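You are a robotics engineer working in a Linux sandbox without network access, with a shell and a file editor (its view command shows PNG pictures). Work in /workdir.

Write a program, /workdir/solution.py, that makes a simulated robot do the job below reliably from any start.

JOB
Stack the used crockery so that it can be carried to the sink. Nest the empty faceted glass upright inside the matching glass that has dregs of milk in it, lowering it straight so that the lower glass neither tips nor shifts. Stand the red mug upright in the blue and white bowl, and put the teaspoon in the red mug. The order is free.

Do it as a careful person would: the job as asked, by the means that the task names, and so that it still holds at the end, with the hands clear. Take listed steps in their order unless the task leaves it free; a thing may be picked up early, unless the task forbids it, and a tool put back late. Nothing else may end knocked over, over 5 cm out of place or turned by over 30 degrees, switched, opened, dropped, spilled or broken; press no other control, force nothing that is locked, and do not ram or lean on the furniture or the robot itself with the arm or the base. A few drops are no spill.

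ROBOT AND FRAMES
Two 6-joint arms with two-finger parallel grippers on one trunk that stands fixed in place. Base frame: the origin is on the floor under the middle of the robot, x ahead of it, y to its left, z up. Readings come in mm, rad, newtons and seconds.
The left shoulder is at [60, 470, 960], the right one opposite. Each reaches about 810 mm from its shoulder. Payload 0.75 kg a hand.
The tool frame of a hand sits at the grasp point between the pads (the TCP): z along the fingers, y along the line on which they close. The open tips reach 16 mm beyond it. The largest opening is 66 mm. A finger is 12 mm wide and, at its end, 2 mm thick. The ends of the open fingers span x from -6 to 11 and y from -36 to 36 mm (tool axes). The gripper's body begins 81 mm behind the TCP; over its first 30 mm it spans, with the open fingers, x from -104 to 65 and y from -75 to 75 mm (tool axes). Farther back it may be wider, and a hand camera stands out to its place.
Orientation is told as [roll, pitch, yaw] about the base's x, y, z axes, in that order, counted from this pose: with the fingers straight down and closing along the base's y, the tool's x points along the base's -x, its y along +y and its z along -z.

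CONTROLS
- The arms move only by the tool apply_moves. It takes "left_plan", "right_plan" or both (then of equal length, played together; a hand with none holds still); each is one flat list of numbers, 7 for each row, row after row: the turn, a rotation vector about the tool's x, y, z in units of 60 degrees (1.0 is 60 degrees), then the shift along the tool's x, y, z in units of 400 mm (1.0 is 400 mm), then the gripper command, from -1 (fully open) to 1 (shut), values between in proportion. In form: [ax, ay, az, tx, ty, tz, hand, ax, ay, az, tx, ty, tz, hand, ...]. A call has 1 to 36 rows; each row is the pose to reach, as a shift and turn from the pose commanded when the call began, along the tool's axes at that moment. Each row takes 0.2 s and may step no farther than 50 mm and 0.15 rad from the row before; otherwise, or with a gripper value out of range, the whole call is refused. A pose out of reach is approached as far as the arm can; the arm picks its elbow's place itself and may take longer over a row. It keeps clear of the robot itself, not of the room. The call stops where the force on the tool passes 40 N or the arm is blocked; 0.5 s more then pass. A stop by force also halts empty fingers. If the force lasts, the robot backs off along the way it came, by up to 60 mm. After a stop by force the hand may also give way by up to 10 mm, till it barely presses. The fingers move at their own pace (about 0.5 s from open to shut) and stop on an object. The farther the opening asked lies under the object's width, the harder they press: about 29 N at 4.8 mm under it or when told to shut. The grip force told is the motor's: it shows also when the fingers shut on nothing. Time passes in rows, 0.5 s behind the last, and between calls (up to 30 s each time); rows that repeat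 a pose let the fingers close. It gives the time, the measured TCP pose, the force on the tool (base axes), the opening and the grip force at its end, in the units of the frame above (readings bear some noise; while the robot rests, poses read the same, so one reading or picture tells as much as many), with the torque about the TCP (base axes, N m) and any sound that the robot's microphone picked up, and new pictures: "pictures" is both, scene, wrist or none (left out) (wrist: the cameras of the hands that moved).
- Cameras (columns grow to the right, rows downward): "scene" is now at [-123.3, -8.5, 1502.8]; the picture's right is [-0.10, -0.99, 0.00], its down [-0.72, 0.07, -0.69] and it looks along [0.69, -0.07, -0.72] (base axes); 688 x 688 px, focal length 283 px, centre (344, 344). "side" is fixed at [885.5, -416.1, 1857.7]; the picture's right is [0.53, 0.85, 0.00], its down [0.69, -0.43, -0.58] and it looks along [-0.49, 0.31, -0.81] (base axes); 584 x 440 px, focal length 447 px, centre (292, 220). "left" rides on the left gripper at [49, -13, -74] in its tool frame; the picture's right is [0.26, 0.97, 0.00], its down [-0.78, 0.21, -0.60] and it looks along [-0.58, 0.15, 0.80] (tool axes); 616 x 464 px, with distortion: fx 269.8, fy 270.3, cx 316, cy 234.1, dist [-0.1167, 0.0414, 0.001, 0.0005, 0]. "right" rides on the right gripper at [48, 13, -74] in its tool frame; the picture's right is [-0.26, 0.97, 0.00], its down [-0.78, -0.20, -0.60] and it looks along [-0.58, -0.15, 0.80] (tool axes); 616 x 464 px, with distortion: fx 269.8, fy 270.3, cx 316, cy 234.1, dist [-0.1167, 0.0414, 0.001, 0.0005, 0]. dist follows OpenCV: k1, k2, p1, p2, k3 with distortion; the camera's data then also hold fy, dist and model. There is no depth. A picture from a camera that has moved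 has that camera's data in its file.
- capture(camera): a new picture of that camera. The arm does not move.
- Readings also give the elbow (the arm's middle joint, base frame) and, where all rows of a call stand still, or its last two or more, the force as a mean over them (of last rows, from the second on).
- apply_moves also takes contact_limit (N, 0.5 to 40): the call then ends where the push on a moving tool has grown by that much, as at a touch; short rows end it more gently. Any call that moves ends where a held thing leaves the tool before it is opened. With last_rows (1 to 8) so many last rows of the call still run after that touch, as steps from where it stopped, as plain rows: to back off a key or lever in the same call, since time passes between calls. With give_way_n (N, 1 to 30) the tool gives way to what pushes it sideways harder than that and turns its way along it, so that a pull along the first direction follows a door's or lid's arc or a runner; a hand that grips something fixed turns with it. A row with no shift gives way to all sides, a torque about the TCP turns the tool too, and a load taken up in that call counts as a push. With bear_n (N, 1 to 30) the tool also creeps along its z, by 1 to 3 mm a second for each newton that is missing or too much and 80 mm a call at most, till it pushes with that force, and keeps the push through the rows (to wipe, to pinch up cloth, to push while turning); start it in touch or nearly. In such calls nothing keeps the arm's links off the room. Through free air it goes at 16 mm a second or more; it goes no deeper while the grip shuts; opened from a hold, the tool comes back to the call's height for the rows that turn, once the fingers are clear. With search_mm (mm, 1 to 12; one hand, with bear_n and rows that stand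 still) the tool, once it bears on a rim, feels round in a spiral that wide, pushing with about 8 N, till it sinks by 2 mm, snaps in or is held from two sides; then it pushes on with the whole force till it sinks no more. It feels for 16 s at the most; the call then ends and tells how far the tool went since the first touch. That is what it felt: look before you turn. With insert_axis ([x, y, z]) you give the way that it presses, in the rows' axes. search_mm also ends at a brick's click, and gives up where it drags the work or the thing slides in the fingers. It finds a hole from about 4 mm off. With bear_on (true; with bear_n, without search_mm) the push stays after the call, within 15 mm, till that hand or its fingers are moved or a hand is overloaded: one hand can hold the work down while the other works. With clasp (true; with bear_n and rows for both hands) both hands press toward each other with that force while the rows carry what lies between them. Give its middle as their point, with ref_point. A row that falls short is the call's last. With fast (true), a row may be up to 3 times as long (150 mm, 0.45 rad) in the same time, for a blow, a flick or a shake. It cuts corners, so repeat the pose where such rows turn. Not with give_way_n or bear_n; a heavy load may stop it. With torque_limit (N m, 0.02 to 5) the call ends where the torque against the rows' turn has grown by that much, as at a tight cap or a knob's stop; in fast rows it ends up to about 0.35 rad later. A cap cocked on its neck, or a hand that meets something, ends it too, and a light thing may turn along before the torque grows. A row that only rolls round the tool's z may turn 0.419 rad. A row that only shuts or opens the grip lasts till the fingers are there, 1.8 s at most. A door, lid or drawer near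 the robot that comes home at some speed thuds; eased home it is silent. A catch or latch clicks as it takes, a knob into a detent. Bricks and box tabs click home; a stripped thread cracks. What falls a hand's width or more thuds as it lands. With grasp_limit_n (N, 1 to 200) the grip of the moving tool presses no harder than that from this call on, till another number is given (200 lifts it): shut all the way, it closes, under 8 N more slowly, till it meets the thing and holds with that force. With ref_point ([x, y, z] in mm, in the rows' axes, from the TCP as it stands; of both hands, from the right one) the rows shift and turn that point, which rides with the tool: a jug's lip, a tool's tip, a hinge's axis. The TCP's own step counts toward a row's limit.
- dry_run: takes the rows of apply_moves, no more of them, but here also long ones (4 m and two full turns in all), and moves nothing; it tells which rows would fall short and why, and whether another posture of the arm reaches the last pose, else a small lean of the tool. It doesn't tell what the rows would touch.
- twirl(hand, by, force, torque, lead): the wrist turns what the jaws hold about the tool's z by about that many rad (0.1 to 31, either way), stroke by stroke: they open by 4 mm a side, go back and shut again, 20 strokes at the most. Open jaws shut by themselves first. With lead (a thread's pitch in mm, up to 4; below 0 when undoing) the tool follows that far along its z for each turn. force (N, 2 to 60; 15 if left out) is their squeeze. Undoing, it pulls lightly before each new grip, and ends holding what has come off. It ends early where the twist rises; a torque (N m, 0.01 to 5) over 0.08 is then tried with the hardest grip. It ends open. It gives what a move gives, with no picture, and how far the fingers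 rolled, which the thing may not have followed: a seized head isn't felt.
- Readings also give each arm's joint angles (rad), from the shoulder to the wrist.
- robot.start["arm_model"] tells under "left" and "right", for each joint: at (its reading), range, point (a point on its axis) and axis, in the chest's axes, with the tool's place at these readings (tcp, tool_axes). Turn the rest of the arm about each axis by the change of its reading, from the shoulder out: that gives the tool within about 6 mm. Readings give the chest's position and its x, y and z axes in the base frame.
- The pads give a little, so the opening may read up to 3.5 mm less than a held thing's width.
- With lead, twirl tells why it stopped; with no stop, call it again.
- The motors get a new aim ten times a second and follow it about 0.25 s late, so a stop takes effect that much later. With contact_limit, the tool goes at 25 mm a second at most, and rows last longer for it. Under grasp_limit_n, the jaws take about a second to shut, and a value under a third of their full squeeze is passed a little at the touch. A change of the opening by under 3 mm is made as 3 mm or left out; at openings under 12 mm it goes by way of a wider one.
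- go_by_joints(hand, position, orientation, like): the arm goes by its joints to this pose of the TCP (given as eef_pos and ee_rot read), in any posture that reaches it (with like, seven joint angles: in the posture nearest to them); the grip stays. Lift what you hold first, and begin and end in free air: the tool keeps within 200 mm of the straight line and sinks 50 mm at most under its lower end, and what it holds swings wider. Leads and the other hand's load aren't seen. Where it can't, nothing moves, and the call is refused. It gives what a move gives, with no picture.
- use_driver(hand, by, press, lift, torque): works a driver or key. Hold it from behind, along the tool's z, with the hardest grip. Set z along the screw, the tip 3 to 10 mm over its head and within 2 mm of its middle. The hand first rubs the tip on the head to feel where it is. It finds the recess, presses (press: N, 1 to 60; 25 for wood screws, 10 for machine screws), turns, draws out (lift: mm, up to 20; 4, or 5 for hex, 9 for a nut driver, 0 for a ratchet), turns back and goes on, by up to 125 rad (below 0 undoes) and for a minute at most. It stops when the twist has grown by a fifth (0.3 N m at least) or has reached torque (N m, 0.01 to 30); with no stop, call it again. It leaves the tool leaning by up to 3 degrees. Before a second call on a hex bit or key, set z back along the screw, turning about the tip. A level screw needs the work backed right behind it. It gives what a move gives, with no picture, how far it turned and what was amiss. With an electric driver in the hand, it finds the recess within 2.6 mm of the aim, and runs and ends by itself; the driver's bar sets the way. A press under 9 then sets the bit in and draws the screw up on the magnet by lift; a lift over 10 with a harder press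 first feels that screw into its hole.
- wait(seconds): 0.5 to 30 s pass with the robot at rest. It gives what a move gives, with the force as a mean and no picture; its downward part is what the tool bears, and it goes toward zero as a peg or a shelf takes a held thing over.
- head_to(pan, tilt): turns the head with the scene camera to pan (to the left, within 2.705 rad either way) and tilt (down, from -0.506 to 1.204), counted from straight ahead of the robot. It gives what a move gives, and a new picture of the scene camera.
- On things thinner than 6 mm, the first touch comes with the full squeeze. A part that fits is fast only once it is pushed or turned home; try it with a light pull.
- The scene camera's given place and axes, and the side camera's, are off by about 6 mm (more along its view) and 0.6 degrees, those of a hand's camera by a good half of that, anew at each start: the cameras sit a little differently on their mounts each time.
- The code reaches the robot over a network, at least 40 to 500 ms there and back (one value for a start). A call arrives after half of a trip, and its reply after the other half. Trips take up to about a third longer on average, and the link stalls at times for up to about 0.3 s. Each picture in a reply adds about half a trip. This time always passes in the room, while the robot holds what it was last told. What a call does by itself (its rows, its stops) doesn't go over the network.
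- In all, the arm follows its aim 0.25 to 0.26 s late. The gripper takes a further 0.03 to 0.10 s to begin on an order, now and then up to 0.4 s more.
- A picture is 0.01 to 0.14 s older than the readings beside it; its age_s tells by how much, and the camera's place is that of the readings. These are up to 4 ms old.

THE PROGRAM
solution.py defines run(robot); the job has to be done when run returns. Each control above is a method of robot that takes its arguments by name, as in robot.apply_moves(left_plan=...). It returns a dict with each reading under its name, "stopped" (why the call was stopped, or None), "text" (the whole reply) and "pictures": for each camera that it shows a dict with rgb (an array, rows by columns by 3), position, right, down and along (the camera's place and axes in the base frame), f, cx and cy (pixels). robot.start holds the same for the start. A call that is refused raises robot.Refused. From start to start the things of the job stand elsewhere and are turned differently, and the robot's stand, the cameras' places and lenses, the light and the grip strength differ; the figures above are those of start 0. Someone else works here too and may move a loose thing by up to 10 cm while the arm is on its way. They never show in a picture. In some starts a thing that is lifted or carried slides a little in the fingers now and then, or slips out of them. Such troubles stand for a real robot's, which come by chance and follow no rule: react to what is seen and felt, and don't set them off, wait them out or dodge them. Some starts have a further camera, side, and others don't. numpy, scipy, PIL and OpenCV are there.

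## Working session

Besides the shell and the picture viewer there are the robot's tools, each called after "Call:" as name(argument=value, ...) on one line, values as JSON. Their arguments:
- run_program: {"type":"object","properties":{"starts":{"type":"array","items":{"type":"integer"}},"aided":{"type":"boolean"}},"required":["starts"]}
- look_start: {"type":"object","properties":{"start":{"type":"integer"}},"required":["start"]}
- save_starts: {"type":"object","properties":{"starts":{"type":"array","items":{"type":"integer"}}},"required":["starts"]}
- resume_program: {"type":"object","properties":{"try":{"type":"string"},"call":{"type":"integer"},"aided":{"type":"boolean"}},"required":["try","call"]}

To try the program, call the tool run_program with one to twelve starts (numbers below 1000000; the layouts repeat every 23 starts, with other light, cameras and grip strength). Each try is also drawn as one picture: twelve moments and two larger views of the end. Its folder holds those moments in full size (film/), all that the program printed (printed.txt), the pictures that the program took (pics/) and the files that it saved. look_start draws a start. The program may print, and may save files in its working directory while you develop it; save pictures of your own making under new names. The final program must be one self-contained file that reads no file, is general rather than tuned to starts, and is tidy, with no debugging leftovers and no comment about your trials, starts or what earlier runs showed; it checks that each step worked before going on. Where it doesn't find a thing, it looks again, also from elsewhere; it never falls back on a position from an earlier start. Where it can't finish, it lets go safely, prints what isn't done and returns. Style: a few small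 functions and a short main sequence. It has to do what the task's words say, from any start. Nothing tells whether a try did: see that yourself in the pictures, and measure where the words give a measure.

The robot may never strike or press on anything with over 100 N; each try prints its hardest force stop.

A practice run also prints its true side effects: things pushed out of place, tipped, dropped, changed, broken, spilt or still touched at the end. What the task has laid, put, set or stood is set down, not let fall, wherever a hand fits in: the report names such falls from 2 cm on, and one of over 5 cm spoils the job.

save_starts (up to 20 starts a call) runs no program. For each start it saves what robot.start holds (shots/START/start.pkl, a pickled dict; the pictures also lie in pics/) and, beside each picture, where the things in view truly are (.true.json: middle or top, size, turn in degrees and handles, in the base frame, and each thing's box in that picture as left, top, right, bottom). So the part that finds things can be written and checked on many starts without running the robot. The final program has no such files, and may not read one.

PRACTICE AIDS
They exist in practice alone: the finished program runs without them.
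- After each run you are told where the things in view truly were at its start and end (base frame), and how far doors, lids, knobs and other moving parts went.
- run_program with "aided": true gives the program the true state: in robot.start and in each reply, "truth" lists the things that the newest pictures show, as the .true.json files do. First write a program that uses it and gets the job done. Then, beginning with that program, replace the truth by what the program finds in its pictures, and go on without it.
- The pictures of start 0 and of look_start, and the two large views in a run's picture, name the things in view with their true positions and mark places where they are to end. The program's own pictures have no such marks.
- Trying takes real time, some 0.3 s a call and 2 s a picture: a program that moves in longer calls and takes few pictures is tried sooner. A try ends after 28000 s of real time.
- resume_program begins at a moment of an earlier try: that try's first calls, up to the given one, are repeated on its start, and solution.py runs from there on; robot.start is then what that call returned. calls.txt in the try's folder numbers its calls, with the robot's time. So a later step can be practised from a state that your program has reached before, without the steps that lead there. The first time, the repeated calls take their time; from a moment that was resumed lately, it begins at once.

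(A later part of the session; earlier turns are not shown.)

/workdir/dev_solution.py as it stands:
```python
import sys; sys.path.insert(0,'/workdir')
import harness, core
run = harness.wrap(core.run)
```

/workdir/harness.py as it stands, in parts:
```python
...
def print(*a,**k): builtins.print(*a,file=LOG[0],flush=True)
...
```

Call:
run_program(starts=[224,225,226,227,228,229,230,231,232,233,234,235])

```text
start 224: the program ran to its end; ended at 465 s after 221 calls; force stops 0; side effects: none; picture: runs/047_start224/film.png
truly, at the start (base frame, mm): faceted glass middle [514.0, -73.0, 965.0], turned -98.0 degrees; faceted glass middle [469.0, -352.0, 965.0], turned 140.0 degrees; mug middle [518.0, 73.0, 967.0], turned -75.0 degrees; cereal bowl middle [383.0, 267.0, 954.0], turned -5.0 degrees; teaspoon middle [364.0, -17.0, 927.0], turned 129.0 degrees; black probe middle [595.0, 428.0, 926.0], turned -90.0 degrees; red probe middle [620.0, 428.0, 926.0], turned -90.0 degrees; hob screw middle [640.0, -510.0, 928.0], turned -90.0 degrees; black test lead middle [634.0, 585.0, 923.0]; hob screw middle [636.0, -600.0, 923.0], turned -87.0 degrees; red test lead middle [658.0, 545.0, 923.0]; blanking cap middle [670.0, -380.0, 944.0], turned -90.0 degrees; hob screw middle [662.0, -568.0, 923.0], turned 47.0 degrees; gas union middle [670.0, -380.0, 935.0], turned -90.0 degrees; plug fuse middle [669.0, 405.0, 923.0], turned -82.0 degrees; cross-head screwdriver middle [600.0, -170.0, 934.0], turned 86.0 degrees
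truly, at the end (base frame, mm): faceted glass middle [469.0, -352.0, 999.0], turned -103.0 degrees; faceted glass middle [469.0, -352.0, 965.0], turned 140.0 degrees; mug middle [381.0, 254.0, 980.0], turned -102.0 degrees; cereal bowl middle [383.0, 267.0, 954.0], turned -5.0 degrees; teaspoon middle [393.0, 255.0, 1003.0], turned 116.0 degrees; black probe middle [595.0, 428.0, 926.0], turned -90.0 degrees; red probe middle [620.0, 428.0, 926.0], turned -90.0 degrees; hob screw middle [640.0, -510.0, 928.0], turned -90.0 degrees; black test lead middle [634.0, 585.0, 923.0]; hob screw middle [636.0, -600.0, 923.0], turned -87.0 degrees; red test lead middle [658.0, 545.0, 923.0]
truly, parts that move: multimeter dial turns from -90 (shut) to 90 (open) degrees: 0 at the start, 0 to 0 on the way, 0 at the end; tool drawer slides from 0 (shut) to 420 (open) mm: 0 at the start, 0 to 0 on the way, 0 at the end; crockery door turns from 0 (shut) to 100 (open) degrees: 0 at the start, 0 to 0 on the way, 0 at the end

start 225: the program ran to its end; ended at 504 s after 243 calls; force stops 0; side effects: none; picture: runs/047_start225/film.png
truly, at the start (base frame, mm): faceted glass middle [448.0, -80.0, 965.0], turned 31.0 degrees; faceted glass middle [428.0, -293.0, 965.0], turned 76.0 degrees; mug middle [450.0, 84.0, 967.0], turned -108.0 degrees; cereal bowl middle [379.0, 368.0, 954.0], turned -52.0 degrees; teaspoon middle [310.0, 110.0, 927.0], turned -73.0 degrees; hob screw middle [590.0, -510.0, 928.0], turned -90.0 degrees; hob screw middle [586.0, -600.0, 923.0], turned -87.0 degrees; blanking cap middle [620.0, -380.0, 944.0], turned -90.0 degrees; hob screw middle [612.0, -568.0, 923.0], turned 47.0 degrees; gas union middle [620.0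, -380.0, 935.0], turned -90.0 degrees; cross-head screwdriver middle [550.0, -170.0, 934.0], turned 86.0 degrees; spanner middle [575.0, 60.0, 924.0], turned -107.0 degrees; tool drawer middle [515.0, -531.0, 774.0], slid to 0.0 (shut 0.0, open 420.0); spanner middle [595.0, 215.0, 923.0], turned -42.0 degrees
truly, at the end (base frame, mm): faceted glass middle [428.0, -293.0, 996.0], turned 29.0 degrees; faceted glass middle [428.0, -293.0, 965.0], turned 76.0 degrees; mug middle [370.0, 359.0, 980.0], turned -131.0 degrees; cereal bowl middle [379.0, 368.0, 954.0], turned -53.0 degrees; teaspoon middle [392.0, 392.0, 1002.0], turned -118.0 degrees; black probe middle [545.0, 428.0, 926.0], turned -90.0 degrees; red probe middle [570.0, 428.0, 926.0], turned -90.0 degrees; hob screw middle [590.0, -510.0, 928.0], turned -90.0 degrees; black test lead middle [584.0, 585.0, 923.0]; red test lead middle [608.0, 545.0, 923.0]; hob screw middle [586.0, -600.0, 923.0], turned -87.0 degrees; blanking cap middle [620.0, -380.0, 944.0], turned -90.0 degrees; plug fuse middle [619.0, 405.0, 923.0], turned -82.0 degrees; hob screw middle [612.0, -568.0, 923.0], turned 47.0 degrees; gas union middle [620.0, -380.0, 935.0], turned -90.0 degrees; cross-head screwdriver middle [550.0, -170.0, 934.0], turned 86.0 degrees
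truly, parts that move: tool drawer slides from 0 (shut) to 420 (open) mm: 0 at the start, 0 to 0 on the way, 0 at the end
Trouble: the teaspoon is not between the fingers.
Trouble: the teaspoon is not between the fingers.

start 226: the program ran to its end; ended at 326 s after 175 calls; force stops 0; side effects: none; picture: runs/047_start226/film.png
truly, at the start (base frame, mm): faceted glass middle [481.0, -97.0, 965.0], turned 87.0 degrees; faceted glass middle [542.0, -288.0, 965.0], turned 174.0 degrees; mug middle [540.0, 36.0, 967.0], turned 36.0 degrees; cereal bowl middle [503.0, 323.0, 954.0], turned -169.0 degrees; teaspoon middle [436.0, 160.0, 927.0], turned 173.0 degrees; black probe middle [645.0, 478.0, 926.0], turned -90.0 degrees; red probe middle [670.0, 478.0, 926.0], turned -90.0 degrees
truly, at the end (base frame, mm): faceted glass middle [542.0, -288.0, 992.0], turned 71.0 degrees; faceted glass middle [542.0, -288.0, 965.0], turned 173.0 degrees; mug middle [515.0, 330.0, 979.0], turned 33.0 degrees; cereal bowl middle [504.0, 322.0, 954.0], turned -168.0 degrees; teaspoon middle [515.0, 330.0, 1002.0], turned -150.0 degrees; black probe middle [645.0, 478.0, 926.0], turned -90.0 degrees
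truly, parts that move: tool drawer slides from 0 (shut) to 420 (open) mm: 0 at the start, 0 to 0 on the way, 0 at the end

start 227: the program ran to its end; ended at 407 s after 218 calls; force stops 0; side effects: none; picture: runs/047_start227/film.png
truly, at the start (base frame, mm): faceted glass middle [351.0, -197.0, 965.0], turned -139.0 degrees; faceted glass middle [471.0, -397.0, 965.0], turned 24.0 degrees; mug middle [441.0, 113.0, 967.0], turned 89.0 degrees; cereal bowl middle [392.0, 280.0, 954.0], turned 170.0 degrees; teaspoon middle [344.0, 8.0, 927.0], turned 107.0 degrees; black probe middle [545.0, 378.0, 926.0], turned -90.0 degrees; red probe middle [570.0, 378.0, 926.0], turned -90.0 degrees; black test lead middle [584.0, 535.0, 923.0]; hob screw middle [590.0, -560.0, 928.0], turned -90.0 degrees; blanking cap middle [620.0, -430.0, 944.0], turned -90.0 degrees; red test lead middle [608.0, 495.0, 923.0]; cross-head screwdriver middle [550.0, -220.0, 934.0], turned 86.0 degrees; gas union middle [620.0, -430.0, 935.0], turned -90.0 degrees; hob screw middle [586.0, -650.0, 923.0], turned -87.0 degrees; plug fuse middle [619.0, 355.0, 923.0], turned -82.0 degrees; hob screw middle [612.0, -618.0, 923.0], turned 47.0 degrees
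truly, at the end (base frame, mm): faceted glass middle [471.0, -397.0, 994.0], turned -180.0 degrees; faceted glass middle [471.0, -397.0, 965.0], turned 24.0 degrees; mug middle [396.0, 291.0, 980.0], turned 73.0 degrees; cereal bowl middle [393.0, 279.0, 954.0], turned 172.0 degrees; teaspoon middle [400.0, 252.0, 1008.0], turned 114.0 degrees; black probe middle [545.0, 378.0, 926.0], turned -90.0 degrees; red probe middle [570.0, 378.0, 926.0], turned -90.0 degrees; black test lead middle [584.0, 535.0, 923.0]; red test lead middle [608.0, 495.0, 923.0]; hob screw middle [590.0, -560.0, 928.0], turned -90.0 degrees; cross-head screwdriver middle [550.0, -220.0, 934.0], turned 86.0 degrees; blanking cap middle [620.0, -430.0, 944.0], turned -90.0 degrees; gas union middle [620.0, -430.0, 935.0], turned -90.0 degrees; hob screw middle [586.0, -650.0, 923.0], turned -87.0 degrees; hob screw middle [612.0, -618.0, 923.0], turned 47.0 degrees
truly, parts that move: tool drawer slides from 0 (shut) to 420 (open) mm: 0 at the start, 0 to 0 on the way, 0 at the end; crockery door turns from 0 (shut) to 100 (open) degrees: 0 at the start, 0 to 0 on the way, 0 at the end

start 228: the program ran to its end; ended at 370 s after 176 calls; force stops 0; side effects: none; picture: runs/047_start228/film.png
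truly, at the start (base frame, mm): faceted glass middle [417.0, -47.0, 965.0], turned 74.0 degrees; faceted glass middle [483.0, -412.0, 965.0], turned 68.0 degrees; mug middle [510.0, 131.0, 967.0], turned -84.0 degrees; cereal bowl middle [477.0, 338.0, 954.0], turned 9.0 degrees; teaspoon middle [402.0, 157.0, 927.0], turned 81.0 degrees
truly, at the end (base frame, mm): faceted glass middle [482.0, -411.0, 993.0], turned 43.0 degrees; faceted glass middle [482.0, -411.0, 965.0], turned 69.0 degrees; mug middle [482.0, 326.0, 981.0], turned -66.0 degrees; cereal bowl middle [478.0, 338.0, 954.0], turned 9.0 degrees; teaspoon middle [471.0, 321.0, 1003.0], turned 86.0 degrees; black probe middle [645.0, 478.0, 926.0], turned -90.0 degrees
truly, parts that move: tool drawer slides from 0 (shut) to 420 (open) mm: 0 at the start, 0 to 0 on the way, 0 at the end

start 229: the program ran to its end; ended at 501 s after 243 calls; force stops 0; side effects: none; picture: runs/047_start229/film.png
truly, at the start (base frame, mm): faceted glass middle [382.0, -254.0, 965.0], turned -117.0 degrees; faceted glass middle [408.0, -407.0, 965.0], turned 86.0 degrees; mug middle [461.0, -100.0, 967.0], turned 97.0 degrees; cereal bowl middle [399.0, 123.0, 954.0], turned -53.0 degrees; teaspoon middle [328.0, -109.0, 927.0], turned 101.0 degrees; black test lead middle [584.0, 435.0, 923.0]; black probe middle [545.0, 277.0, 926.0], turned -90.0 degrees; red test lead middle [608.0, 395.0, 923.0]; red probe middle [570.0, 277.0, 926.0], turned -90.0 degrees; cross-head screwdriver middle [550.0, -320.0, 934.0], turned 86.0 degrees; spanner middle [575.0, -90.0, 924.0], turned -107.0 degrees; pliers middle [621.0, -302.0, 928.0], turned -81.0 degrees
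truly, at the end (base frame, mm): faceted glass middle [409.0, -407.0, 994.0], turned -148.0 degrees; faceted glass middle [409.0, -407.0, 965.0], turned 86.0 degrees; mug middle [388.0, 122.0, 981.0], turned 178.0 degrees; cereal bowl middle [400.0, 123.0, 954.0], turned -54.0 degrees; teaspoon middle [422.0, 136.0, 1003.0], turned -136.0 degrees; cross-head screwdriver middle [550.0, -320.0, 934.0], turned 86.0 degrees; black test lead middle [584.0, 435.0, 923.0]; black probe middle [545.0, 277.0, 926.0], turned -90.0 degrees; blanking cap middle [620.0, -530.0, 944.0], turned -90.0 degrees; gas union middle [620.0, -530.0, 935.0], turned -90.0 degrees; red test lead middle [608.0, 395.0, 923.0]; red probe middle [570.0, 277.0, 926.0], turned -90.0 degrees; hob screw middle [590.0, -660.0, 928.0], turned -90.0 degrees; pliers middle [621.0, -302.0, 928.0], turned -81.0 degrees
truly, parts that move: multimeter dial turns from -90 (shut) to 90 (open) degrees: 0 at the start, 0 to 0 on the way, 0 at the end; tool drawer slides from 0 (shut) to 420 (open) mm: 0 at the start, 0 to 0 on the way, 0 at the end; crockery door turns from 0 (shut) to 100 (open) degrees: 0 at the start, 0 to 0 on the way, 0 at the end
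Trouble: the red mug is no longer where it was.

start 230: the program ran to its end; ended at 304 s after 181 calls; force stops 4, the hardest at 40 N; side effects: mug is still touched; mug does not stay where it was left; picture: runs/047_start230/film.png
truly, at the start (base frame, mm): faceted glass middle [527.0, -132.0, 965.0], turned 124.0 degrees; faceted glass middle [541.0, -402.0, 965.0], turned -56.0 degrees; mug middle [542.0, 7.0, 967.0], turned 81.0 degrees; cereal bowl middle [455.0, 228.0, 954.0], turned 135.0 degrees; teaspoon middle [418.0, 30.0, 927.0], turned 98.0 degrees; black probe middle [645.0, 378.0, 926.0], turned -90.0 degrees; red probe middle [670.0, 378.0, 926.0], turned -90.0 degrees
truly, at the end (base frame, mm): faceted glass middle [540.0, -401.0, 996.0], turned 94.0 degrees; faceted glass middle [540.0, -402.0, 965.0], turned -57.0 degrees; mug middle [544.0, 4.0, 1027.0], turned 74.0 degrees; cereal bowl middle [455.0, 228.0, 954.0], turned 135.0 degrees; teaspoon middle [418.0, 30.0, 927.0], turned 98.0 degrees; spanner middle [675.0, 10.0, 924.0], turned -107.0 degrees; pliers middle [721.0, -202.0, 928.0], turned -81.0 degrees; cross-head screwdriver middle [650.0, -220.0, 934.0], turned 86.0 degrees; spanner middle [695.0, 165.0, 923.0], turned -42.0 degrees; wire brush middle [798.0, -130.0, 940.0], turned -79.0 degrees; sponge middle [810.0, 70.0, 936.0]; mug middle [905.0, -70.0, 967.0], turned 110.0 degrees; wok burner cap middle [910.0, -225.0, 927.0], turned -90.0 degrees; detail brush middle [790.0, -385.0, 928.0], turned -114.0 degrees; blanking cap middle [720.0, -430.0, 944.0], turned -90.0 degrees; gas union middle [720.0, -430.0, 935.0], turned -90.0 degrees
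truly, parts that move: multimeter dial turns from -90 (shut) to 90 (open) degrees: 0 at the start, 0 to 0 on the way, 0 at the end; tool drawer slides from 0 (shut) to 420 (open) mm: 0 at the start, 0 to 0 on the way, 0 at the end
Trouble: the right hand cannot bring the red mug where it is to go.
Trouble: the red mug does not come to rest where it should.
Trouble: the right arm stopped in row 3 (right hand): the force on the tool passed its limit at 40 N (the readings are from after the stop); the commanded pose is now the measured one.
Trouble: the right arm stopped in row 3 (right hand): the force on the tool passed its limit at 40 N (the readings are from after the stop); the commanded pose is now the measured one.
Trouble: the red mug does not come to rest where it should.
Trouble: the red mug does not come to rest where it should.
Trouble: the red mug does not come to rest where it should.
Not done: the red mug is not in the bowl.
Trouble: the red mug does not come to rest where it should.
Trouble: the red mug does not come to rest where it should.
Trouble: the right arm stopped in row 3 (right hand): the force on the tool passed its limit at 40 N (the readings are from after the stop); the commanded pose is now the measured one.
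Trouble: the right arm stopped in row 3 (right hand): the force on the tool passed its limit at 40 N (the readings are from after the stop); the commanded pose is now the measured one.
Trouble: the red mug does not come to rest where it should.
Trouble: the red mug does not come to rest where it should.
Trouble: the red mug does not come to rest where it should.
Not done: the teaspoon is not in the red mug.
Trouble: the red mug does not come to rest where it should.
Trouble: the red mug does not come to rest where it should.
Trouble: the red mug does not come to rest where it should.
Not done: the hands are not clear.

start 231: the program ran to its end; ended at 347 s after 193 calls; force stops 0; side effects: none; picture: runs/047_start231/film.png
truly, at the start (base frame, mm): faceted glass middle [385.0, -42.0, 965.0], turned 0.0 degrees; faceted glass middle [464.0, -300.0, 965.0], turned -175.0 degrees; mug middle [415.0, 207.0, 967.0], turned -90.0 degrees; cereal bowl middle [304.0, 398.0, 954.0], turned 148.0 degrees; teaspoon middle [267.0, 196.0, 927.0], turned -129.0 degrees; hob screw middle [536.0, -500.0, 923.0], turned -87.0 degrees; hob screw middle [540.0, -410.0, 928.0], turned -90.0 degrees; hob screw middle [562.0, -468.0, 923.0], turned 47.0 degrees; insulating tape middle [550.0, -630.0, 929.0], turned -90.0 degrees; spanner middle [525.0, 160.0, 924.0], turned -107.0 degrees; blanking cap middle [570.0, -280.0, 944.0], turned -90.0 degrees; spanner middle [545.0, 315.0, 923.0], turned -42.0 degrees; gas union middle [570.0, -280.0, 935.0], turned -90.0 degrees; tool drawer middle [465.0, -431.0, 774.0], slid to 0.0 (shut 0.0, open 420.0); hob screw middle [654.0, -430.0, 932.0], turned -90.0 degrees; screw dish middle [670.0, -430.0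, 933.0], turned -90.0 degrees
truly, at the end (base frame, mm): faceted glass middle [464.0, -299.0, 992.0], turned -46.0 degrees; faceted glass middle [464.0, -300.0, 965.0], turned -175.0 degrees; mug middle [304.0, 384.0, 979.0], turned -92.0 degrees; cereal bowl middle [304.0, 398.0, 954.0], turned 148.0 degrees; teaspoon middle [321.0, 418.0, 1000.0], turned -134.0 degrees; black probe middle [495.0, 528.0, 926.0], turned -90.0 degrees; red probe middle [520.0, 528.0, 926.0], turned -90.0 degrees; hob screw middle [536.0, -500.0, 923.0], turned -87.0 degrees; hob screw middle [540.0, -410.0, 928.0], turned -90.0 degrees; hob screw middle [562.0, -468.0, 923.0], turned 47.0 degrees; plug fuse middle [569.0, 505.0, 923.0], turned -82.0 degrees; spanner middle [545.0, 315.0, 923.0], turned -42.0 degrees; insulating tape middle [550.0, -630.0, 929.0], turned -90.0 degrees; red test lead middle [558.0, 645.0, 923.0]; black test lead middle [534.0, 685.0, 923.0]; blanking cap middle [570.0, -280.0, 944.0], turned -90.0 degrees
truly, parts that move: tool drawer slides from 0 (shut) to 420 (open) mm: 0 at the start, 0 to 0 on the way, 0 at the end
Trouble: the red mug is no longer where it was.

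start 232: the program ran to its end; ended at 357 s after 192 calls; force stops 0; side effects: none; picture: runs/047_start232/film.png
truly, at the start (base frame, mm): faceted glass middle [485.0, -198.0, 965.0], turned -20.0 degrees; faceted glass middle [435.0, -442.0, 965.0], turned 76.0 degrees; mug middle [422.0, 134.0, 967.0], turned 160.0 degrees; cereal bowl middle [436.0, 358.0, 954.0], turned -169.0 degrees; teaspoon middle [409.0, -57.0, 927.0], turned -55.0 degrees; black probe middle [645.0, 428.0, 926.0], turned -90.0 degrees; red probe middle [670.0, 428.0, 926.0], turned -90.0 degrees
truly, at the end (base frame, mm): faceted glass middle [435.0, -442.0, 999.0], turned -66.0 degrees; faceted glass middle [435.0, -442.0, 965.0], turned 77.0 degrees; mug middle [424.0, 351.0, 979.0], turned -149.0 degrees; cereal bowl middle [436.0, 358.0, 954.0], turned -168.0 degrees; teaspoon middle [441.0, 340.0, 1000.0], turned 94.0 degrees; black probe middle [645.0, 428.0, 926.0], turned -90.0 degrees
truly, parts that move: multimeter dial turns from -90 (shut) to 90 (open) degrees: 0 at the start, 0 to 0 on the way, 0 at the end; tool drawer slides from 0 (shut) to 420 (open) mm: 0 at the start, 0 to 0 on the way, 0 at the end; crockery door turns from 0 (shut) to 100 (open) degrees: 0 at the start, 0 to 0 on the way, 0 at the end
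Trouble: the empty glass is no longer where it was.

start 233: the program ran to its end; ended at 327 s after 181 calls; force stops 0; side effects: none; picture: runs/047_start233/film.png
truly, at the start (base frame, mm): faceted glass middle [425.0, -44.0, 965.0], turned -174.0 degrees; faceted glass middle [463.0, -277.0, 965.0], turned 10.0 degrees; mug middle [488.0, 83.0, 967.0], turned -18.0 degrees; cereal bowl middle [440.0, 404.0, 954.0], turned 142.0 degrees; teaspoon middle [371.0, 220.0, 927.0], turned 178.0 degrees; hob screw middle [636.0, -500.0, 923.0], turned -87.0 degrees; hob screw middle [640.0, -410.0, 928.0], turned -90.0 degrees; hob screw middle [662.0, -468.0, 923.0], turned 47.0 degrees; insulating tape middle [650.0, -630.0, 929.0], turned -90.0 degrees
truly, at the end (base frame, mm): faceted glass middle [463.0, -276.0, 992.0], turned 166.0 degrees; faceted glass middle [463.0, -276.0, 965.0], turned 11.0 degrees; mug middle [451.0, 412.0, 980.0], turned 43.0 degrees; cereal bowl middle [440.0, 405.0, 954.0], turned 140.0 degrees; teaspoon middle [454.0, 410.0, 1002.0], turned -137.0 degrees; black probe middle [595.0, 528.0, 926.0], turned -90.0 degrees; red probe middle [620.0, 528.0, 926.0], turned -90.0 degrees; hob screw middle [636.0, -500.0, 923.0], turned -87.0 degrees; hob screw middle [640.0, -410.0, 928.0], turned -90.0 degrees; hob screw middle [662.0, -468.0, 923.0], turned 47.0 degrees
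truly, parts that move: tool drawer slides from 0 (shut) to 420 (open) mm: 0 at the start, 0 to 0 on the way, 0 at the end

start 234: the program ran to its end; ended at 914 s after 351 calls; force stops 0; side effects: bistro glass was dropped, not set down; picture: runs/047_start234/film.png
truly, at the start (base frame, mm): faceted glass middle [348.0, -135.0, 965.0], turned -56.0 degrees; faceted glass middle [443.0, -378.0, 965.0], turned 24.0 degrees; mug middle [399.0, 5.0, 967.0], turned -72.0 degrees; cereal bowl middle [403.0, 349.0, 954.0], turned 119.0 degrees; teaspoon middle [298.0, 128.0, 927.0], turned -99.0 degrees; black probe middle [545.0, 478.0, 926.0], turned -90.0 degrees; red probe middle [570.0, 478.0, 926.0], turned -90.0 degrees; hob screw middle [590.0, -460.0, 928.0], turned -90.0 degrees; hob screw middle [586.0, -550.0, 923.0], turned -87.0 degrees; hob screw middle [612.0, -518.0, 923.0], turned 47.0 degrees; plug fuse middle [619.0, 455.0, 923.0], turned -82.0 degrees; black test lead middle [584.0, 635.0, 923.0]; red test lead middle [608.0, 595.0, 923.0]; blanking cap middle [620.0, -330.0, 944.0], turned -90.0 degrees; gas union middle [620.0, -330.0, 935.0], turned -90.0 degrees; insulating tape middle [600.0, -680.0, 929.0], turned -90.0 degrees
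truly, at the end (base frame, mm): faceted glass middle [446.0, -383.0, 992.0], turned -75.0 degrees; faceted glass middle [446.0, -382.0, 965.0], turned 27.0 degrees; mug middle [411.0, 339.0, 981.0], turned -56.0 degrees; cereal bowl middle [403.0, 349.0, 954.0], turned 119.0 degrees; teaspoon middle [298.0, 128.0, 927.0], turned -99.0 degrees; black probe middle [545.0, 478.0, 926.0], turned -90.0 degrees; red probe middle [570.0, 478.0, 926.0], turned -90.0 degrees; hob screw middle [590.0, -460.0, 928.0], turned -90.0 degrees; hob screw middle [586.0, -550.0, 923.0], turned -87.0 degrees; hob screw middle [612.0, -518.0, 923.0], turned 47.0 degrees; plug fuse middle [619.0, 455.0, 923.0], turned -82.0 degrees; black test lead middle [584.0, 635.0, 923.0]; red test lead middle [608.0, 595.0, 923.0]; blanking cap middle [620.0, -330.0, 944.0], turned -90.0 degrees; gas union middle [620.0, -330.0, 935.0], turned -90.0 degrees; insulating tape middle [600.0, -680.0, 929.0], turned -90.0 degrees
truly, parts that move: tool drawer slides from 0 (shut) to 420 (open) mm: 0 at the start, 0 to 0 on the way, 0 at the end; multimeter dial turns from -90 (shut) to 90 (open) degrees: 0 at the start, 0 to 0 on the way, 0 at the end
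Trouble: the empty glass is not between the fingers.
Trouble: the teaspoon is nowhere to be seen.
Trouble: the teaspoon is nowhere to be seen.
Trouble: the teaspoon is nowhere to be seen.
Trouble: the teaspoon is nowhere to be seen.
Trouble: the teaspoon is nowhere to be seen.
Trouble: the teaspoon is nowhere to be seen.
Trouble: the teaspoon is nowhere to be seen.
Not done: the teaspoon is not in the red mug.

start 235: the program ran to its end; ended at 304 s after 171 calls; force stops 0; side effects: none; picture: runs/047_start235/film.png
truly, at the start (base frame, mm): faceted glass middle [475.0, -188.0, 965.0], turned 166.0 degrees; faceted glass middle [446.0, -304.0, 965.0], turned 71.0 degrees; mug middle [538.0, 89.0, 967.0], turned -84.0 degrees; cereal bowl middle [467.0, 345.0, 954.0], turned 121.0 degrees; teaspoon middle [409.0, 88.0, 927.0], turned -105.0 degrees; black probe middle [645.0, 478.0, 926.0], turned -90.0 degrees; red probe middle [670.0, 478.0, 926.0], turned -90.0 degrees
truly, at the end (base frame, mm): faceted glass middle [446.0, -304.0, 997.0], turned 168.0 degrees; faceted glass middle [446.0, -304.0, 965.0], turned 71.0 degrees; mug middle [472.0, 331.0, 980.0], turned -84.0 degrees; cereal bowl middle [471.0, 345.0, 954.0], turned 117.0 degrees; teaspoon middle [490.0, 351.0, 1003.0], turned 179.0 degrees; black probe middle [645.0, 478.0, 926.0], turned -90.0 degrees
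truly, parts that move: tool drawer slides from 0 (shut) to 420 (open) mm: 0 at the start, 0 to 0 on the way, 0 at the end
```

```bash
cd /workdir; ls runs/047_start230/pics | grep png | tr '\n' ' '; sed -n 60,125p runs/047_start230/calls.txt | tr '\n' ';'
```

```text
000_left.png 000_right.png 000_scene.png 000_side.png 001_scene.png 004_scene.png 007_left.png 009_left.png 012_left.png 014_right.png 017_right.png 019_right.png 023_right.png 026_right.png 028_right.png 031_right.png 034_right.png 036_right.png 053_right.png 056_right.png 084_right.png 088_left.png 091_left.png 093_left.png 096_left.png 100_right.png 103_right.png 107_right.png 109_right.png 129_right.png 60 107.6 s apply_moves;61 108.8 s apply_moves;62 110.1 s apply_moves;63 112.3 s apply_moves;64 114.1 s apply_moves;65 116.2 s apply_moves;66 122.0 s apply_moves;67 122.1 s capture;68 126.0 s apply_moves;69 129.6 s apply_moves;70 129.7 s capture;71 133.7 s apply_moves;72 133.7 s capture;73 138.5 s apply_moves;74 138.6 s capture;75 142.5 s apply_moves;76 142.6 s capture;77 153.0 s apply_moves;78 158.0 s apply_moves;79 158.0 s capture;80 162.1 s apply_moves;81 162.1 s capture;82 170.5 s apply_moves;83 171.2 s apply_moves;84 171.3 s capture;85 174.0 s apply_moves;86 174.0 s capture;87 176.2 s apply_moves;88 177.7 s apply_moves;89 178.9 s apply_moves;90 180.0 s apply_moves;91 181.6 s apply_moves;92 182.8 s apply_moves;93 183.9 s apply_moves;94 185.1 s apply_moves;95 186.2 s apply_moves;96 187.4 s apply_moves;97 188.6 s apply_moves;98 189.7 s apply_moves;99 190.9 s apply_moves;100 192.0 s apply_moves;101 192.8 s apply_moves;102 194.1 s apply_moves;103 196.3 s apply_moves;104 196.3 s capture;105 199.6 s apply_moves;106 200.8 s apply_moves;107 202.4 s apply_moves;108 203.5 s apply_moves;109 204.3 s apply_moves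;110 205.4 s apply_moves;111 206.5 s apply_moves;112 208.1 s apply_moves;113 209.8 s apply_moves;114 211.0 s apply_moves;115 212.2 s apply_moves;116 213.7 s apply_moves;117 214.9 s apply_moves;118 215.7 s apply_moves;119 217.7 s apply_moves;120 219.6 s apply_moves;121 220.9 s apply_moves;122 222.5 s apply_moves;123 223.6 s apply_moves;124 224.4 s apply_moves;125 226.1 s apply_moves;
```

View /workdir/runs/047_start230/film.png

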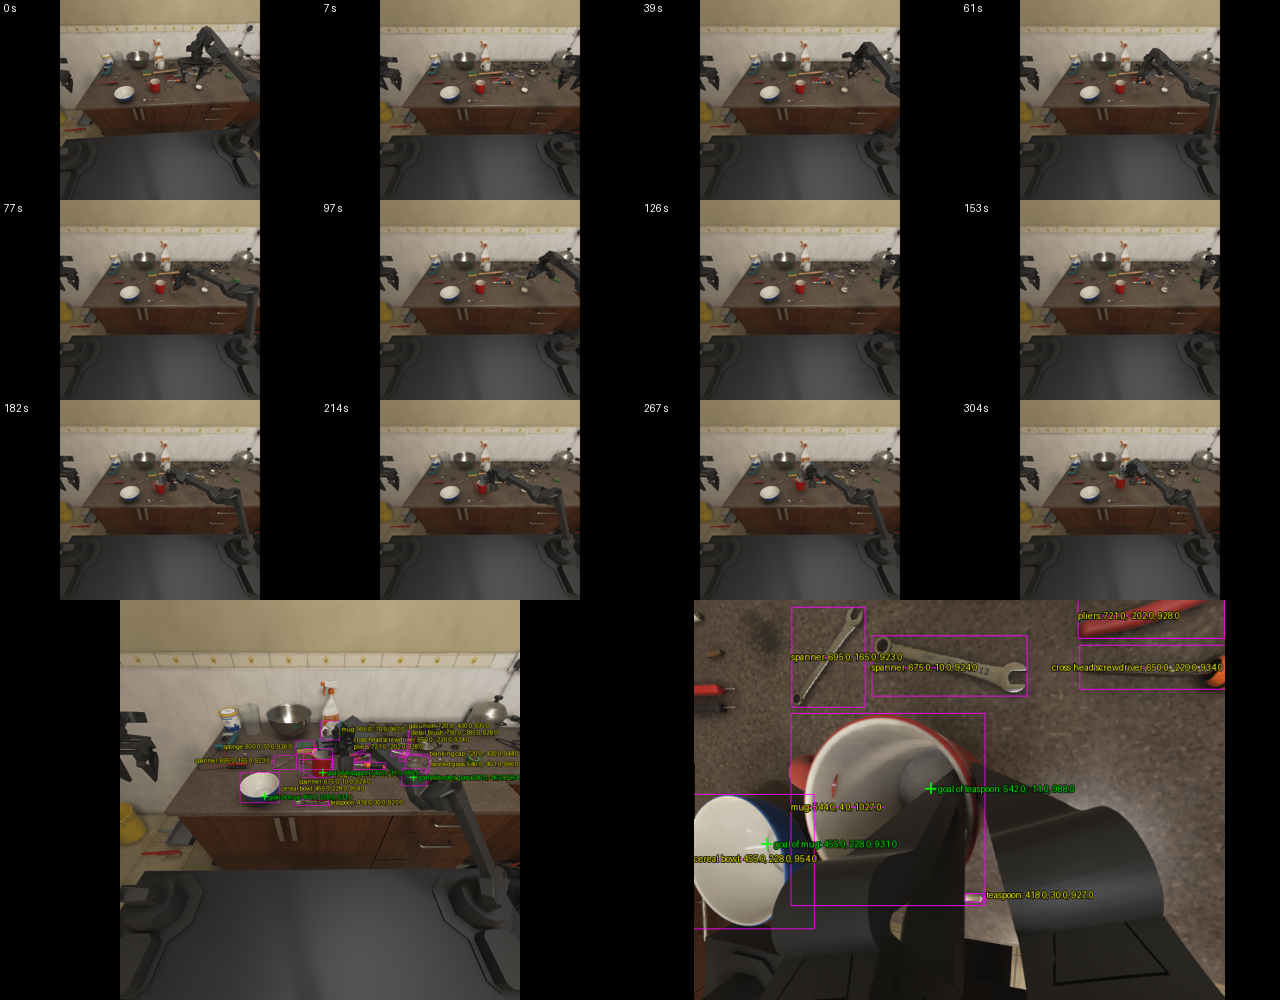

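```bash
cd /workdir && cp dev_solution.py solution.py; python3 - <<'E'
import cv2,numpy as np,glob
fs=sorted(glob.glob('runs/047_start234/pics/*.png'))
print(len(fs));print(' '.join(f.split('/')[-1][:-4] for f in fs))
E
```

```text
148
000_left 000_right 000_scene 000_side 001_scene 002_scene 005_left 007_left 010_left 012_right 015_right 017_right 021_right 024_right 026_right 029_right 031_right 034_right 048_right 051_right 053_right 063_right 065_right 069_left 072_left 074_left 077_left 079_left 082_left 101_left 104_left 127_left 129_left 131_left 134_left 136_left 139_scene 141_left 144_left 146_left 148_left 152_right 154_right 156_right 160_left 162_left 165_left 167_left 169_left 172_left 174_left 176_left 179_scene 181_left 183_left 186_left 188_left 190_left 194_right 196_right 199_left 202_left 204_left 206_left 208_left 210_left 213_left 215_left 217_left 219_left 222_scene 224_left 226_left 228_left 231_left 234_right 236_right 238_right 242_left 244_left 246_left 248_left 251_left 253_left 255_left 257_left 259_left 262_scene 264_left 266_left 268_left 270_left 274_right 276_right 279_left 281_left 283_left 286_left 288_left 290_left 292_left 294_left 296_left 299_scene 301_left 303_left 305_left 307_left 311_right 313_right 315_right 318_left 320_left 322_left 325_left 327_left 329_left 331_left 333_left 335_left 337_scene 339_left 341_left 343_left 345_left 348_right 351_right 354_left 356_left 358_left 360_left 362_left 365_left 367_left 369_left 371_scene 373_left 375_left 377_left 379_left 382_right 384_right 387_right 390_left 392_left 394_left 396_left 398_left
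```

Call:
run_program(starts=[230,234], aided=true)

```text
start 230: the program ran to its end; ended at 370 s after 215 calls; force stops 0; side effects: mug is still touched; picture: runs/048_start230/film.png
truly, at the start (base frame, mm): faceted glass middle [527.0, -132.0, 965.0], turned 124.0 degrees; faceted glass middle [541.0, -402.0, 965.0], turned -56.0 degrees; mug middle [542.0, 7.0, 967.0], turned 81.0 degrees; cereal bowl middle [455.0, 228.0, 954.0], turned 135.0 degrees; teaspoon middle [418.0, 30.0, 927.0], turned 98.0 degrees; black probe middle [645.0, 378.0, 926.0], turned -90.0 degrees; red probe middle [670.0, 378.0, 926.0], turned -90.0 degrees
truly, at the end (base frame, mm): faceted glass middle [542.0, -402.0, 998.0], turned 82.0 degrees; faceted glass middle [541.0, -402.0, 965.0], turned -55.0 degrees; mug middle [541.0, 6.0, 1026.0], turned 83.0 degrees; cereal bowl middle [455.0, 228.0, 954.0], turned 135.0 degrees; teaspoon middle [418.0, 30.0, 927.0], turned 98.0 degrees; spanner middle [675.0, 10.0, 924.0], turned -107.0 degrees; spanner middle [695.0, 165.0, 923.0], turned -42.0 degrees; pliers middle [721.0, -202.0, 928.0], turned -81.0 degrees; cross-head screwdriver middle [650.0, -220.0, 934.0], turned 86.0 degrees; sponge middle [810.0, 70.0, 936.0]; wire brush middle [798.0, -130.0, 940.0], turned -79.0 degrees; mug middle [905.0, -70.0, 967.0], turned 110.0 degrees; black probe middle [645.0, 378.0, 926.0], turned -90.0 degrees; red probe middle [670.0, 378.0, 926.0], turned -90.0 degrees
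truly, parts that move: multimeter dial turns from -90 (shut) to 90 (open) degrees: 0 at the start, 0 to 0 on the way, 0 at the end; tool drawer slides from 0 (shut) to 420 (open) mm: 0 at the start, 0 to 0 on the way, 0 at the end
c28 Trouble: the empty glass is no longer where it was.
c120 Trouble: the right hand cannot bring the red mug where it is to go.
c126 Trouble: the red mug does not come to rest where it should.
c133 Trouble: the red mug does not come to rest where it should.
c139 Trouble: the red mug does not come to rest where it should.
c144 Trouble: the red mug does not come to rest where it should.
c150 Trouble: the red mug does not come to rest where it should.
c156 Trouble: the red mug does not come to rest where it should.
c156 Not done: the red mug is not in the bowl.
c162 Trouble: the red mug does not come to rest where it should.
c167 Trouble: the red mug does not come to rest where it should.
c173 Trouble: the red mug does not come to rest where it should.
c178 Trouble: the red mug does not come to rest where it should.
c183 Trouble: the red mug does not come to rest where it should.
c189 Trouble: the red mug does not come to rest where it should.
c196 Trouble: the red mug does not come to rest where it should.
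c196 Not done: the teaspoon is not in the red mug.
c202 Trouble: the red mug does not come to rest where it should.
c209 Trouble: the red mug does not come to rest where it should.
c215 Trouble: the red mug does not come to rest where it should.
c215 Not done: the hands are not clear.

start 234: the program ran to its end; ended at 567 s after 278 calls; force stops 0; side effects: none; picture: runs/048_start234/film.png
truly, at the start (base frame, mm): faceted glass middle [348.0, -135.0, 965.0], turned -56.0 degrees; faceted glass middle [443.0, -378.0, 965.0], turned 24.0 degrees; mug middle [399.0, 5.0, 967.0], turned -72.0 degrees; cereal bowl middle [403.0, 349.0, 954.0], turned 119.0 degrees; teaspoon middle [298.0, 128.0, 927.0], turned -99.0 degrees; black probe middle [545.0, 478.0, 926.0], turned -90.0 degrees; red probe middle [570.0, 478.0, 926.0], turned -90.0 degrees; hob screw middle [590.0, -460.0, 928.0], turned -90.0 degrees; hob screw middle [586.0, -550.0, 923.0], turned -87.0 degrees; hob screw middle [612.0, -518.0, 923.0], turned 47.0 degrees; plug fuse middle [619.0, 455.0, 923.0], turned -82.0 degrees; black test lead middle [584.0, 635.0, 923.0]; red test lead middle [608.0, 595.0, 923.0]; blanking cap middle [620.0, -330.0, 944.0], turned -90.0 degrees; gas union middle [620.0, -330.0, 935.0], turned -90.0 degrees; insulating tape middle [600.0, -680.0, 929.0], turned -90.0 degrees
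truly, at the end (base frame, mm): faceted glass middle [443.0, -378.0, 998.0], turned -97.0 degrees; faceted glass middle [443.0, -378.0, 965.0], turned 25.0 degrees; mug middle [407.0, 337.0, 981.0], turned -71.0 degrees; cereal bowl middle [403.0, 349.0, 954.0], turned 119.0 degrees; teaspoon middle [423.0, 356.0, 1004.0], turned 180.0 degrees; black probe middle [545.0, 478.0, 926.0], turned -90.0 degrees; red probe middle [570.0, 478.0, 926.0], turned -90.0 degrees; hob screw middle [590.0, -460.0, 928.0], turned -90.0 degrees; hob screw middle [586.0, -550.0, 923.0], turned -87.0 degrees; hob screw middle [612.0, -518.0, 923.0], turned 47.0 degrees; black test lead middle [584.0, 635.0, 923.0]; red test lead middle [608.0, 595.0, 923.0]; blanking cap middle [620.0, -330.0, 944.0], turned -90.0 degrees; gas union middle [620.0, -330.0, 935.0], turned -90.0 degrees; spanner middle [595.0, 265.0, 923.0], turned -42.0 degrees; insulating tape middle [600.0, -680.0, 929.0], turned -90.0 degrees
truly, parts that move: tool drawer slides from 0 (shut) to 420 (open) mm: 0 at the start, 0 to 0 on the way, 0 at the end
c27 Trouble: the empty glass is no longer where it was.
c173 Trouble: the teaspoon is nowhere to be seen.
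c213 Trouble: the teaspoon is nowhere to be seen.
```

```bash
cd /workdir && cp core_047.py solution.py; grep -n "" runs/048_start230/log.txt | sed -n '30,75p' | cut -c1-250; cat t47.py
```

```text
30:  located empty glass [ 439.6  -85.6 1010. ] yaw 0 tilt 0.0 | err [ 1.6  0.4 -0. ] true yaw 127.0 tilt 0
31:PLAN t100 empty glass right tilt 20 [0.7 0.4 1.3 0.2 1.3 2.2]  [-0.5 -0.3  0.3  1.3 -1.   2. ] [-1.1 -0.1  2.7] 34
32: v17 c46 empty glass: a=0.99 [ 440.6  -85.  1008.2] yaw 0 tilt 0.0 d [ 1.   0.7 -1.8] | err [ 2.6  1.  -1.8] true yaw 127.0 tilt 0
33: v18 c48 empty glass: a=1.00 [ 440.8  -84.7 1008.1] yaw 0 tilt 0.0 d [ 0.1  0.3 -0.1] | err [ 2.8  1.3 -1.9] true yaw 127.0 tilt 0
34:   lower c58 left 1.3 gap 27.9 off [ 0.  -0.4] 26:24.8/6 .. 17:20.0/8 6:13.5/6 3:10.5/8 -0:5.1/2 -3:3.4/7 -6:1.3/7
35: v19 c61 HELD empty glass: a=1.00 [ 438.5  -87.7 1017.9] yaw -0 tilt 0.3 hold [ 6.4 38.8 -5.2] chg [-0.  -1.6 -2.7 -0.5  1.2 -0.1] | err [ 3.5  0.3 -0.1] true yaw 126.0 tilt 1
36: v13 c61 glass with milk: a=0.90 [ 542.1 -400.8 1010. ] yaw -0 tilt 0.0 d [ 0.1  0.1 -0. ] | err [1.1 1.2 0. ] true yaw -56.0 tilt 0
37:  carried c62 t130 lowest 127 off [ 1.4 -1.4] [0.1 0.2 1.1 0.2 1.6 2.5]
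38: v20 c63 HELD empty glass: a=1.00 [ 543.5 -402.  1137.2] yaw -45 tilt 0.8 hold [ 6.6 38.7 -5.3] chg [ 0.2 -0.  -0.1  0.1  0.   0.1] | err [ 3.5 -0.   0.2] true yaw 81.0 tilt 2
39:  MOVED? v20 glass with milk False sum -36.8 seen 90 at [ 3 -5]
40:   lower c81 left 2.5 gap 4.4 off [0.9 1. ] 83:68.5/8 .. 12:7.8/5 4:6.6/3 -0:4.2/9 -3:3.4/14 -6:2.6/18 -2:2.5/3
41:  let go 4.4 [ 542.9 -399.8 1042.9] yaw -45 tilt 1.1
42: v21 c87 glass with milk: a=0.79 [ 542.5 -402.3 1010. ] yaw 0 tilt 0.0 d [ 0.4 -1.5  0. ] | err [ 1.5 -0.3  0. ] true yaw -55.0 tilt 0
43:  located empty glass [ 541.4 -402.4 1044.3] yaw 0 tilt 1.8 | err [-0.6 -0.4  1.3] true yaw 82.0 tilt 1
44:  IS_IN v21 empty glass True 0.81 [ 541.4 -402.4 1044.3] yaw 0 tilt 1.8 [('facet', 542, -402, 998, 1), ('facet', 541, -402, 965, 0), ('mug', 542, 7, 967, 0), ('cerea', 455, 228, 954, 0), ('teasp', 418, 30, 927, 0)]
45: v22 c90 bowl: a=1.00 [452.1 228.  988. ] yaw 0 tilt 0.0 d [-0.   0.3  0. ] | err [-2.9 -0.   0. ] true yaw 135.0 tilt 0
46: v23 c92 bowl: a=1.00 [450.4 229.2 988. ] yaw -0 tilt 0.0 d [-1.6  1.2 -0. ] | err [-4.6  1.2 -0. ] true yaw 135.0 tilt 0
47:  located bowl [450.4 229.2 988. ] yaw -0 tilt 0.0 | err [-4.6  1.2 -0. ] true yaw 135.0 tilt 0
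48:  IS_IN v23 red mug False 0.43 [ 553.9   -2.4 1015. ] yaw 0 tilt 0.0 False
49: v24 c94 red mug: a=1.00 [ 533.8  -10.  1015. ] yaw -0 tilt 0.0 d [ 0.4 -0.6  0. ] | err [-5.2  1.7  0.5] true yaw 81.0 tilt 0
50: v25 c96 red mug: a=1.00 [ 534.1   -9.9 1015. ] yaw 0 tilt 0.0 d [ 0.2  0.1 -0. ] | err [-5.   1.8  0.5] true yaw 81.0 tilt 0
51:  located red mug [ 534.1   -9.9 1015. ] yaw 80 tilt 0.0 | err [-5.   1.8  0.5] true yaw 81.0 tilt 0
52:PLAN t186 red mug right tilt 40 [0.8 0.6 1.  0.3 0.9 2.6] relay [-0.5 -0.2  0.1  1.2 -0.9  2. ] [-0.8 -0.   2.2] 43
53: v26 c99 red mug: a=0.84 [ 543.7  -10.3 1015. ] yaw 0 tilt 0.0 d [0.1 0.6 0. ] | err [4.7 1.4 0.5] true yaw 81.0 tilt 0
54: v27 c101 red mug: a=0.97 [ 544.   -10.1 1015. ] yaw 0 tilt 0.0 d [0.3 0.2 0. ] | err [4.9 1.6 0.5] true yaw 81.0 tilt 0
55:  located red mug [ 544.   -10.1 1015. ] yaw 80 tilt 0.0 | err [4.9 1.6 0.5] true yaw 81.0 tilt 0
56: v28 c103 red mug: a=1.00 [ 542.8  -10.6 1016.8] yaw 80 tilt 0.0 d [-1.2 -0.5  1.8] | err [3.8 1.1 2.3] true yaw 81.0 tilt 0
57: v29 c105 red mug: a=1.00 [ 543.1  -10.4 1016.1] yaw 80 tilt 0.0 d [ 0.3  0.2 -0.7] | err [4.1 1.3 1.6] true yaw 81.0 tilt 0
58:   lower c115 left 1.0 gap 27.9 off [ 1.1 -0.6] 45:25.1/6 .. 36:19.8/7 32:14.2/6 28:10.3/6 25:8.1/6 22:5.0/6 17:1.0/6
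59: v30 c118 HELD red mug: a=1.00 [ 541.9  -15.9 1023.4] yaw 79 tilt 6.5 hold [ 3.6 37.1 -2.5] chg [-5.9 -1.2  2.2  2.7  5.5  1.9] | err [ 5.5 -3.4 -2.1] true yaw 76.0 tilt 7
60:  carried c119 t232 lowest 17 off [-5.  -6.1] [0.8 0.7 0.8 0.3 1.2 2.5]
61: v31 c120 HELD red mug: a=1.00 [ 515.7   -4.4 1031.6] yaw 90 tilt 3.3 hold [ 4.8 37.3 -1.1] chg [ 1.2  0.3  1.4 -0.   3.7 -0. ] | err [ 4.1 -0.4 -0.9] true yaw 92.0 tilt 3
62:Trouble: the right hand cannot bring the red mug where it is to go.
63:  carried c121 t235 lowest 22 off [-19.6 -18.5] [0.8 0.6 0.8 0.1 1.2 2.7]
64:   lower c126 left 71.6 gap 5.9 off [-4.5 -1.3] 52:24.6/5 .. 52:48.0/-16 75:71.6/-2
65:Trouble: the red mug does not come to rest where it should.
66:  carried c127 t244 lowest 60 off [-34.4 -32.4] [0.8 0.6 0.8 0.1 1.3 2.7]
67:   lower c133 left 64.9 gap 5.5 off [-4.7 -1.3] 46:18.4/5 .. 46:42.0/-2 68:64.9/-14
68:Trouble: the red mug does not come to rest where it should.
69:  carried c134 t253 lowest 54 off [-30.6 -28.5] [0.8 0.6 0.8 0.1 1.2 2.7]
70:   lower c139 left 70.6 gap 5.5 off [-3.4 -2. ] 49:20.3/5 .. 49:44.9/-16 73:70.6/-8
71:Trouble: the red mug does not come to rest where it should.
72:  carried c140 t262 lowest 59 off [-33.6 -32. ] [0.8 0.6 0.8 0.1 1.3 2.7]
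73:   lower c144 left 65.5 gap 5.5 off [-2.9 -1.7] 49:21.8/-4 .. 48:43.7/-15 69:65.5/-11
74:Trouble: the red mug does not come to rest where it should.
75:  carried c145 t269 lowest 51 off [-31.  -30.3] [0.8 0.6 0.8 0.1 1.2 2.7]
import sys
from harness import *
from core import *
V=load(sys.argv[1])
for m in V.moves:
    if int(sys.argv[2])<=m[0]<=int(sys.argv[3]):
        r=m[3]
        side='left' if 'left_plan' in m[2] else 'right'
        print(m[0],m[1],r.get('time'),r.get(side+'_eef_pos'),r.get(side+'_finger_gap'),r.get(side+'_gripper_force'),r.get(side+'_contact_force'),r.get('stopped'))
        if len(sys.argv)>4 and side+'_plan' in m[2]:
            P=m[2][side+'_plan'].reshape(-1,7);print((P*[60,60,60,400,400,400,1]))
```

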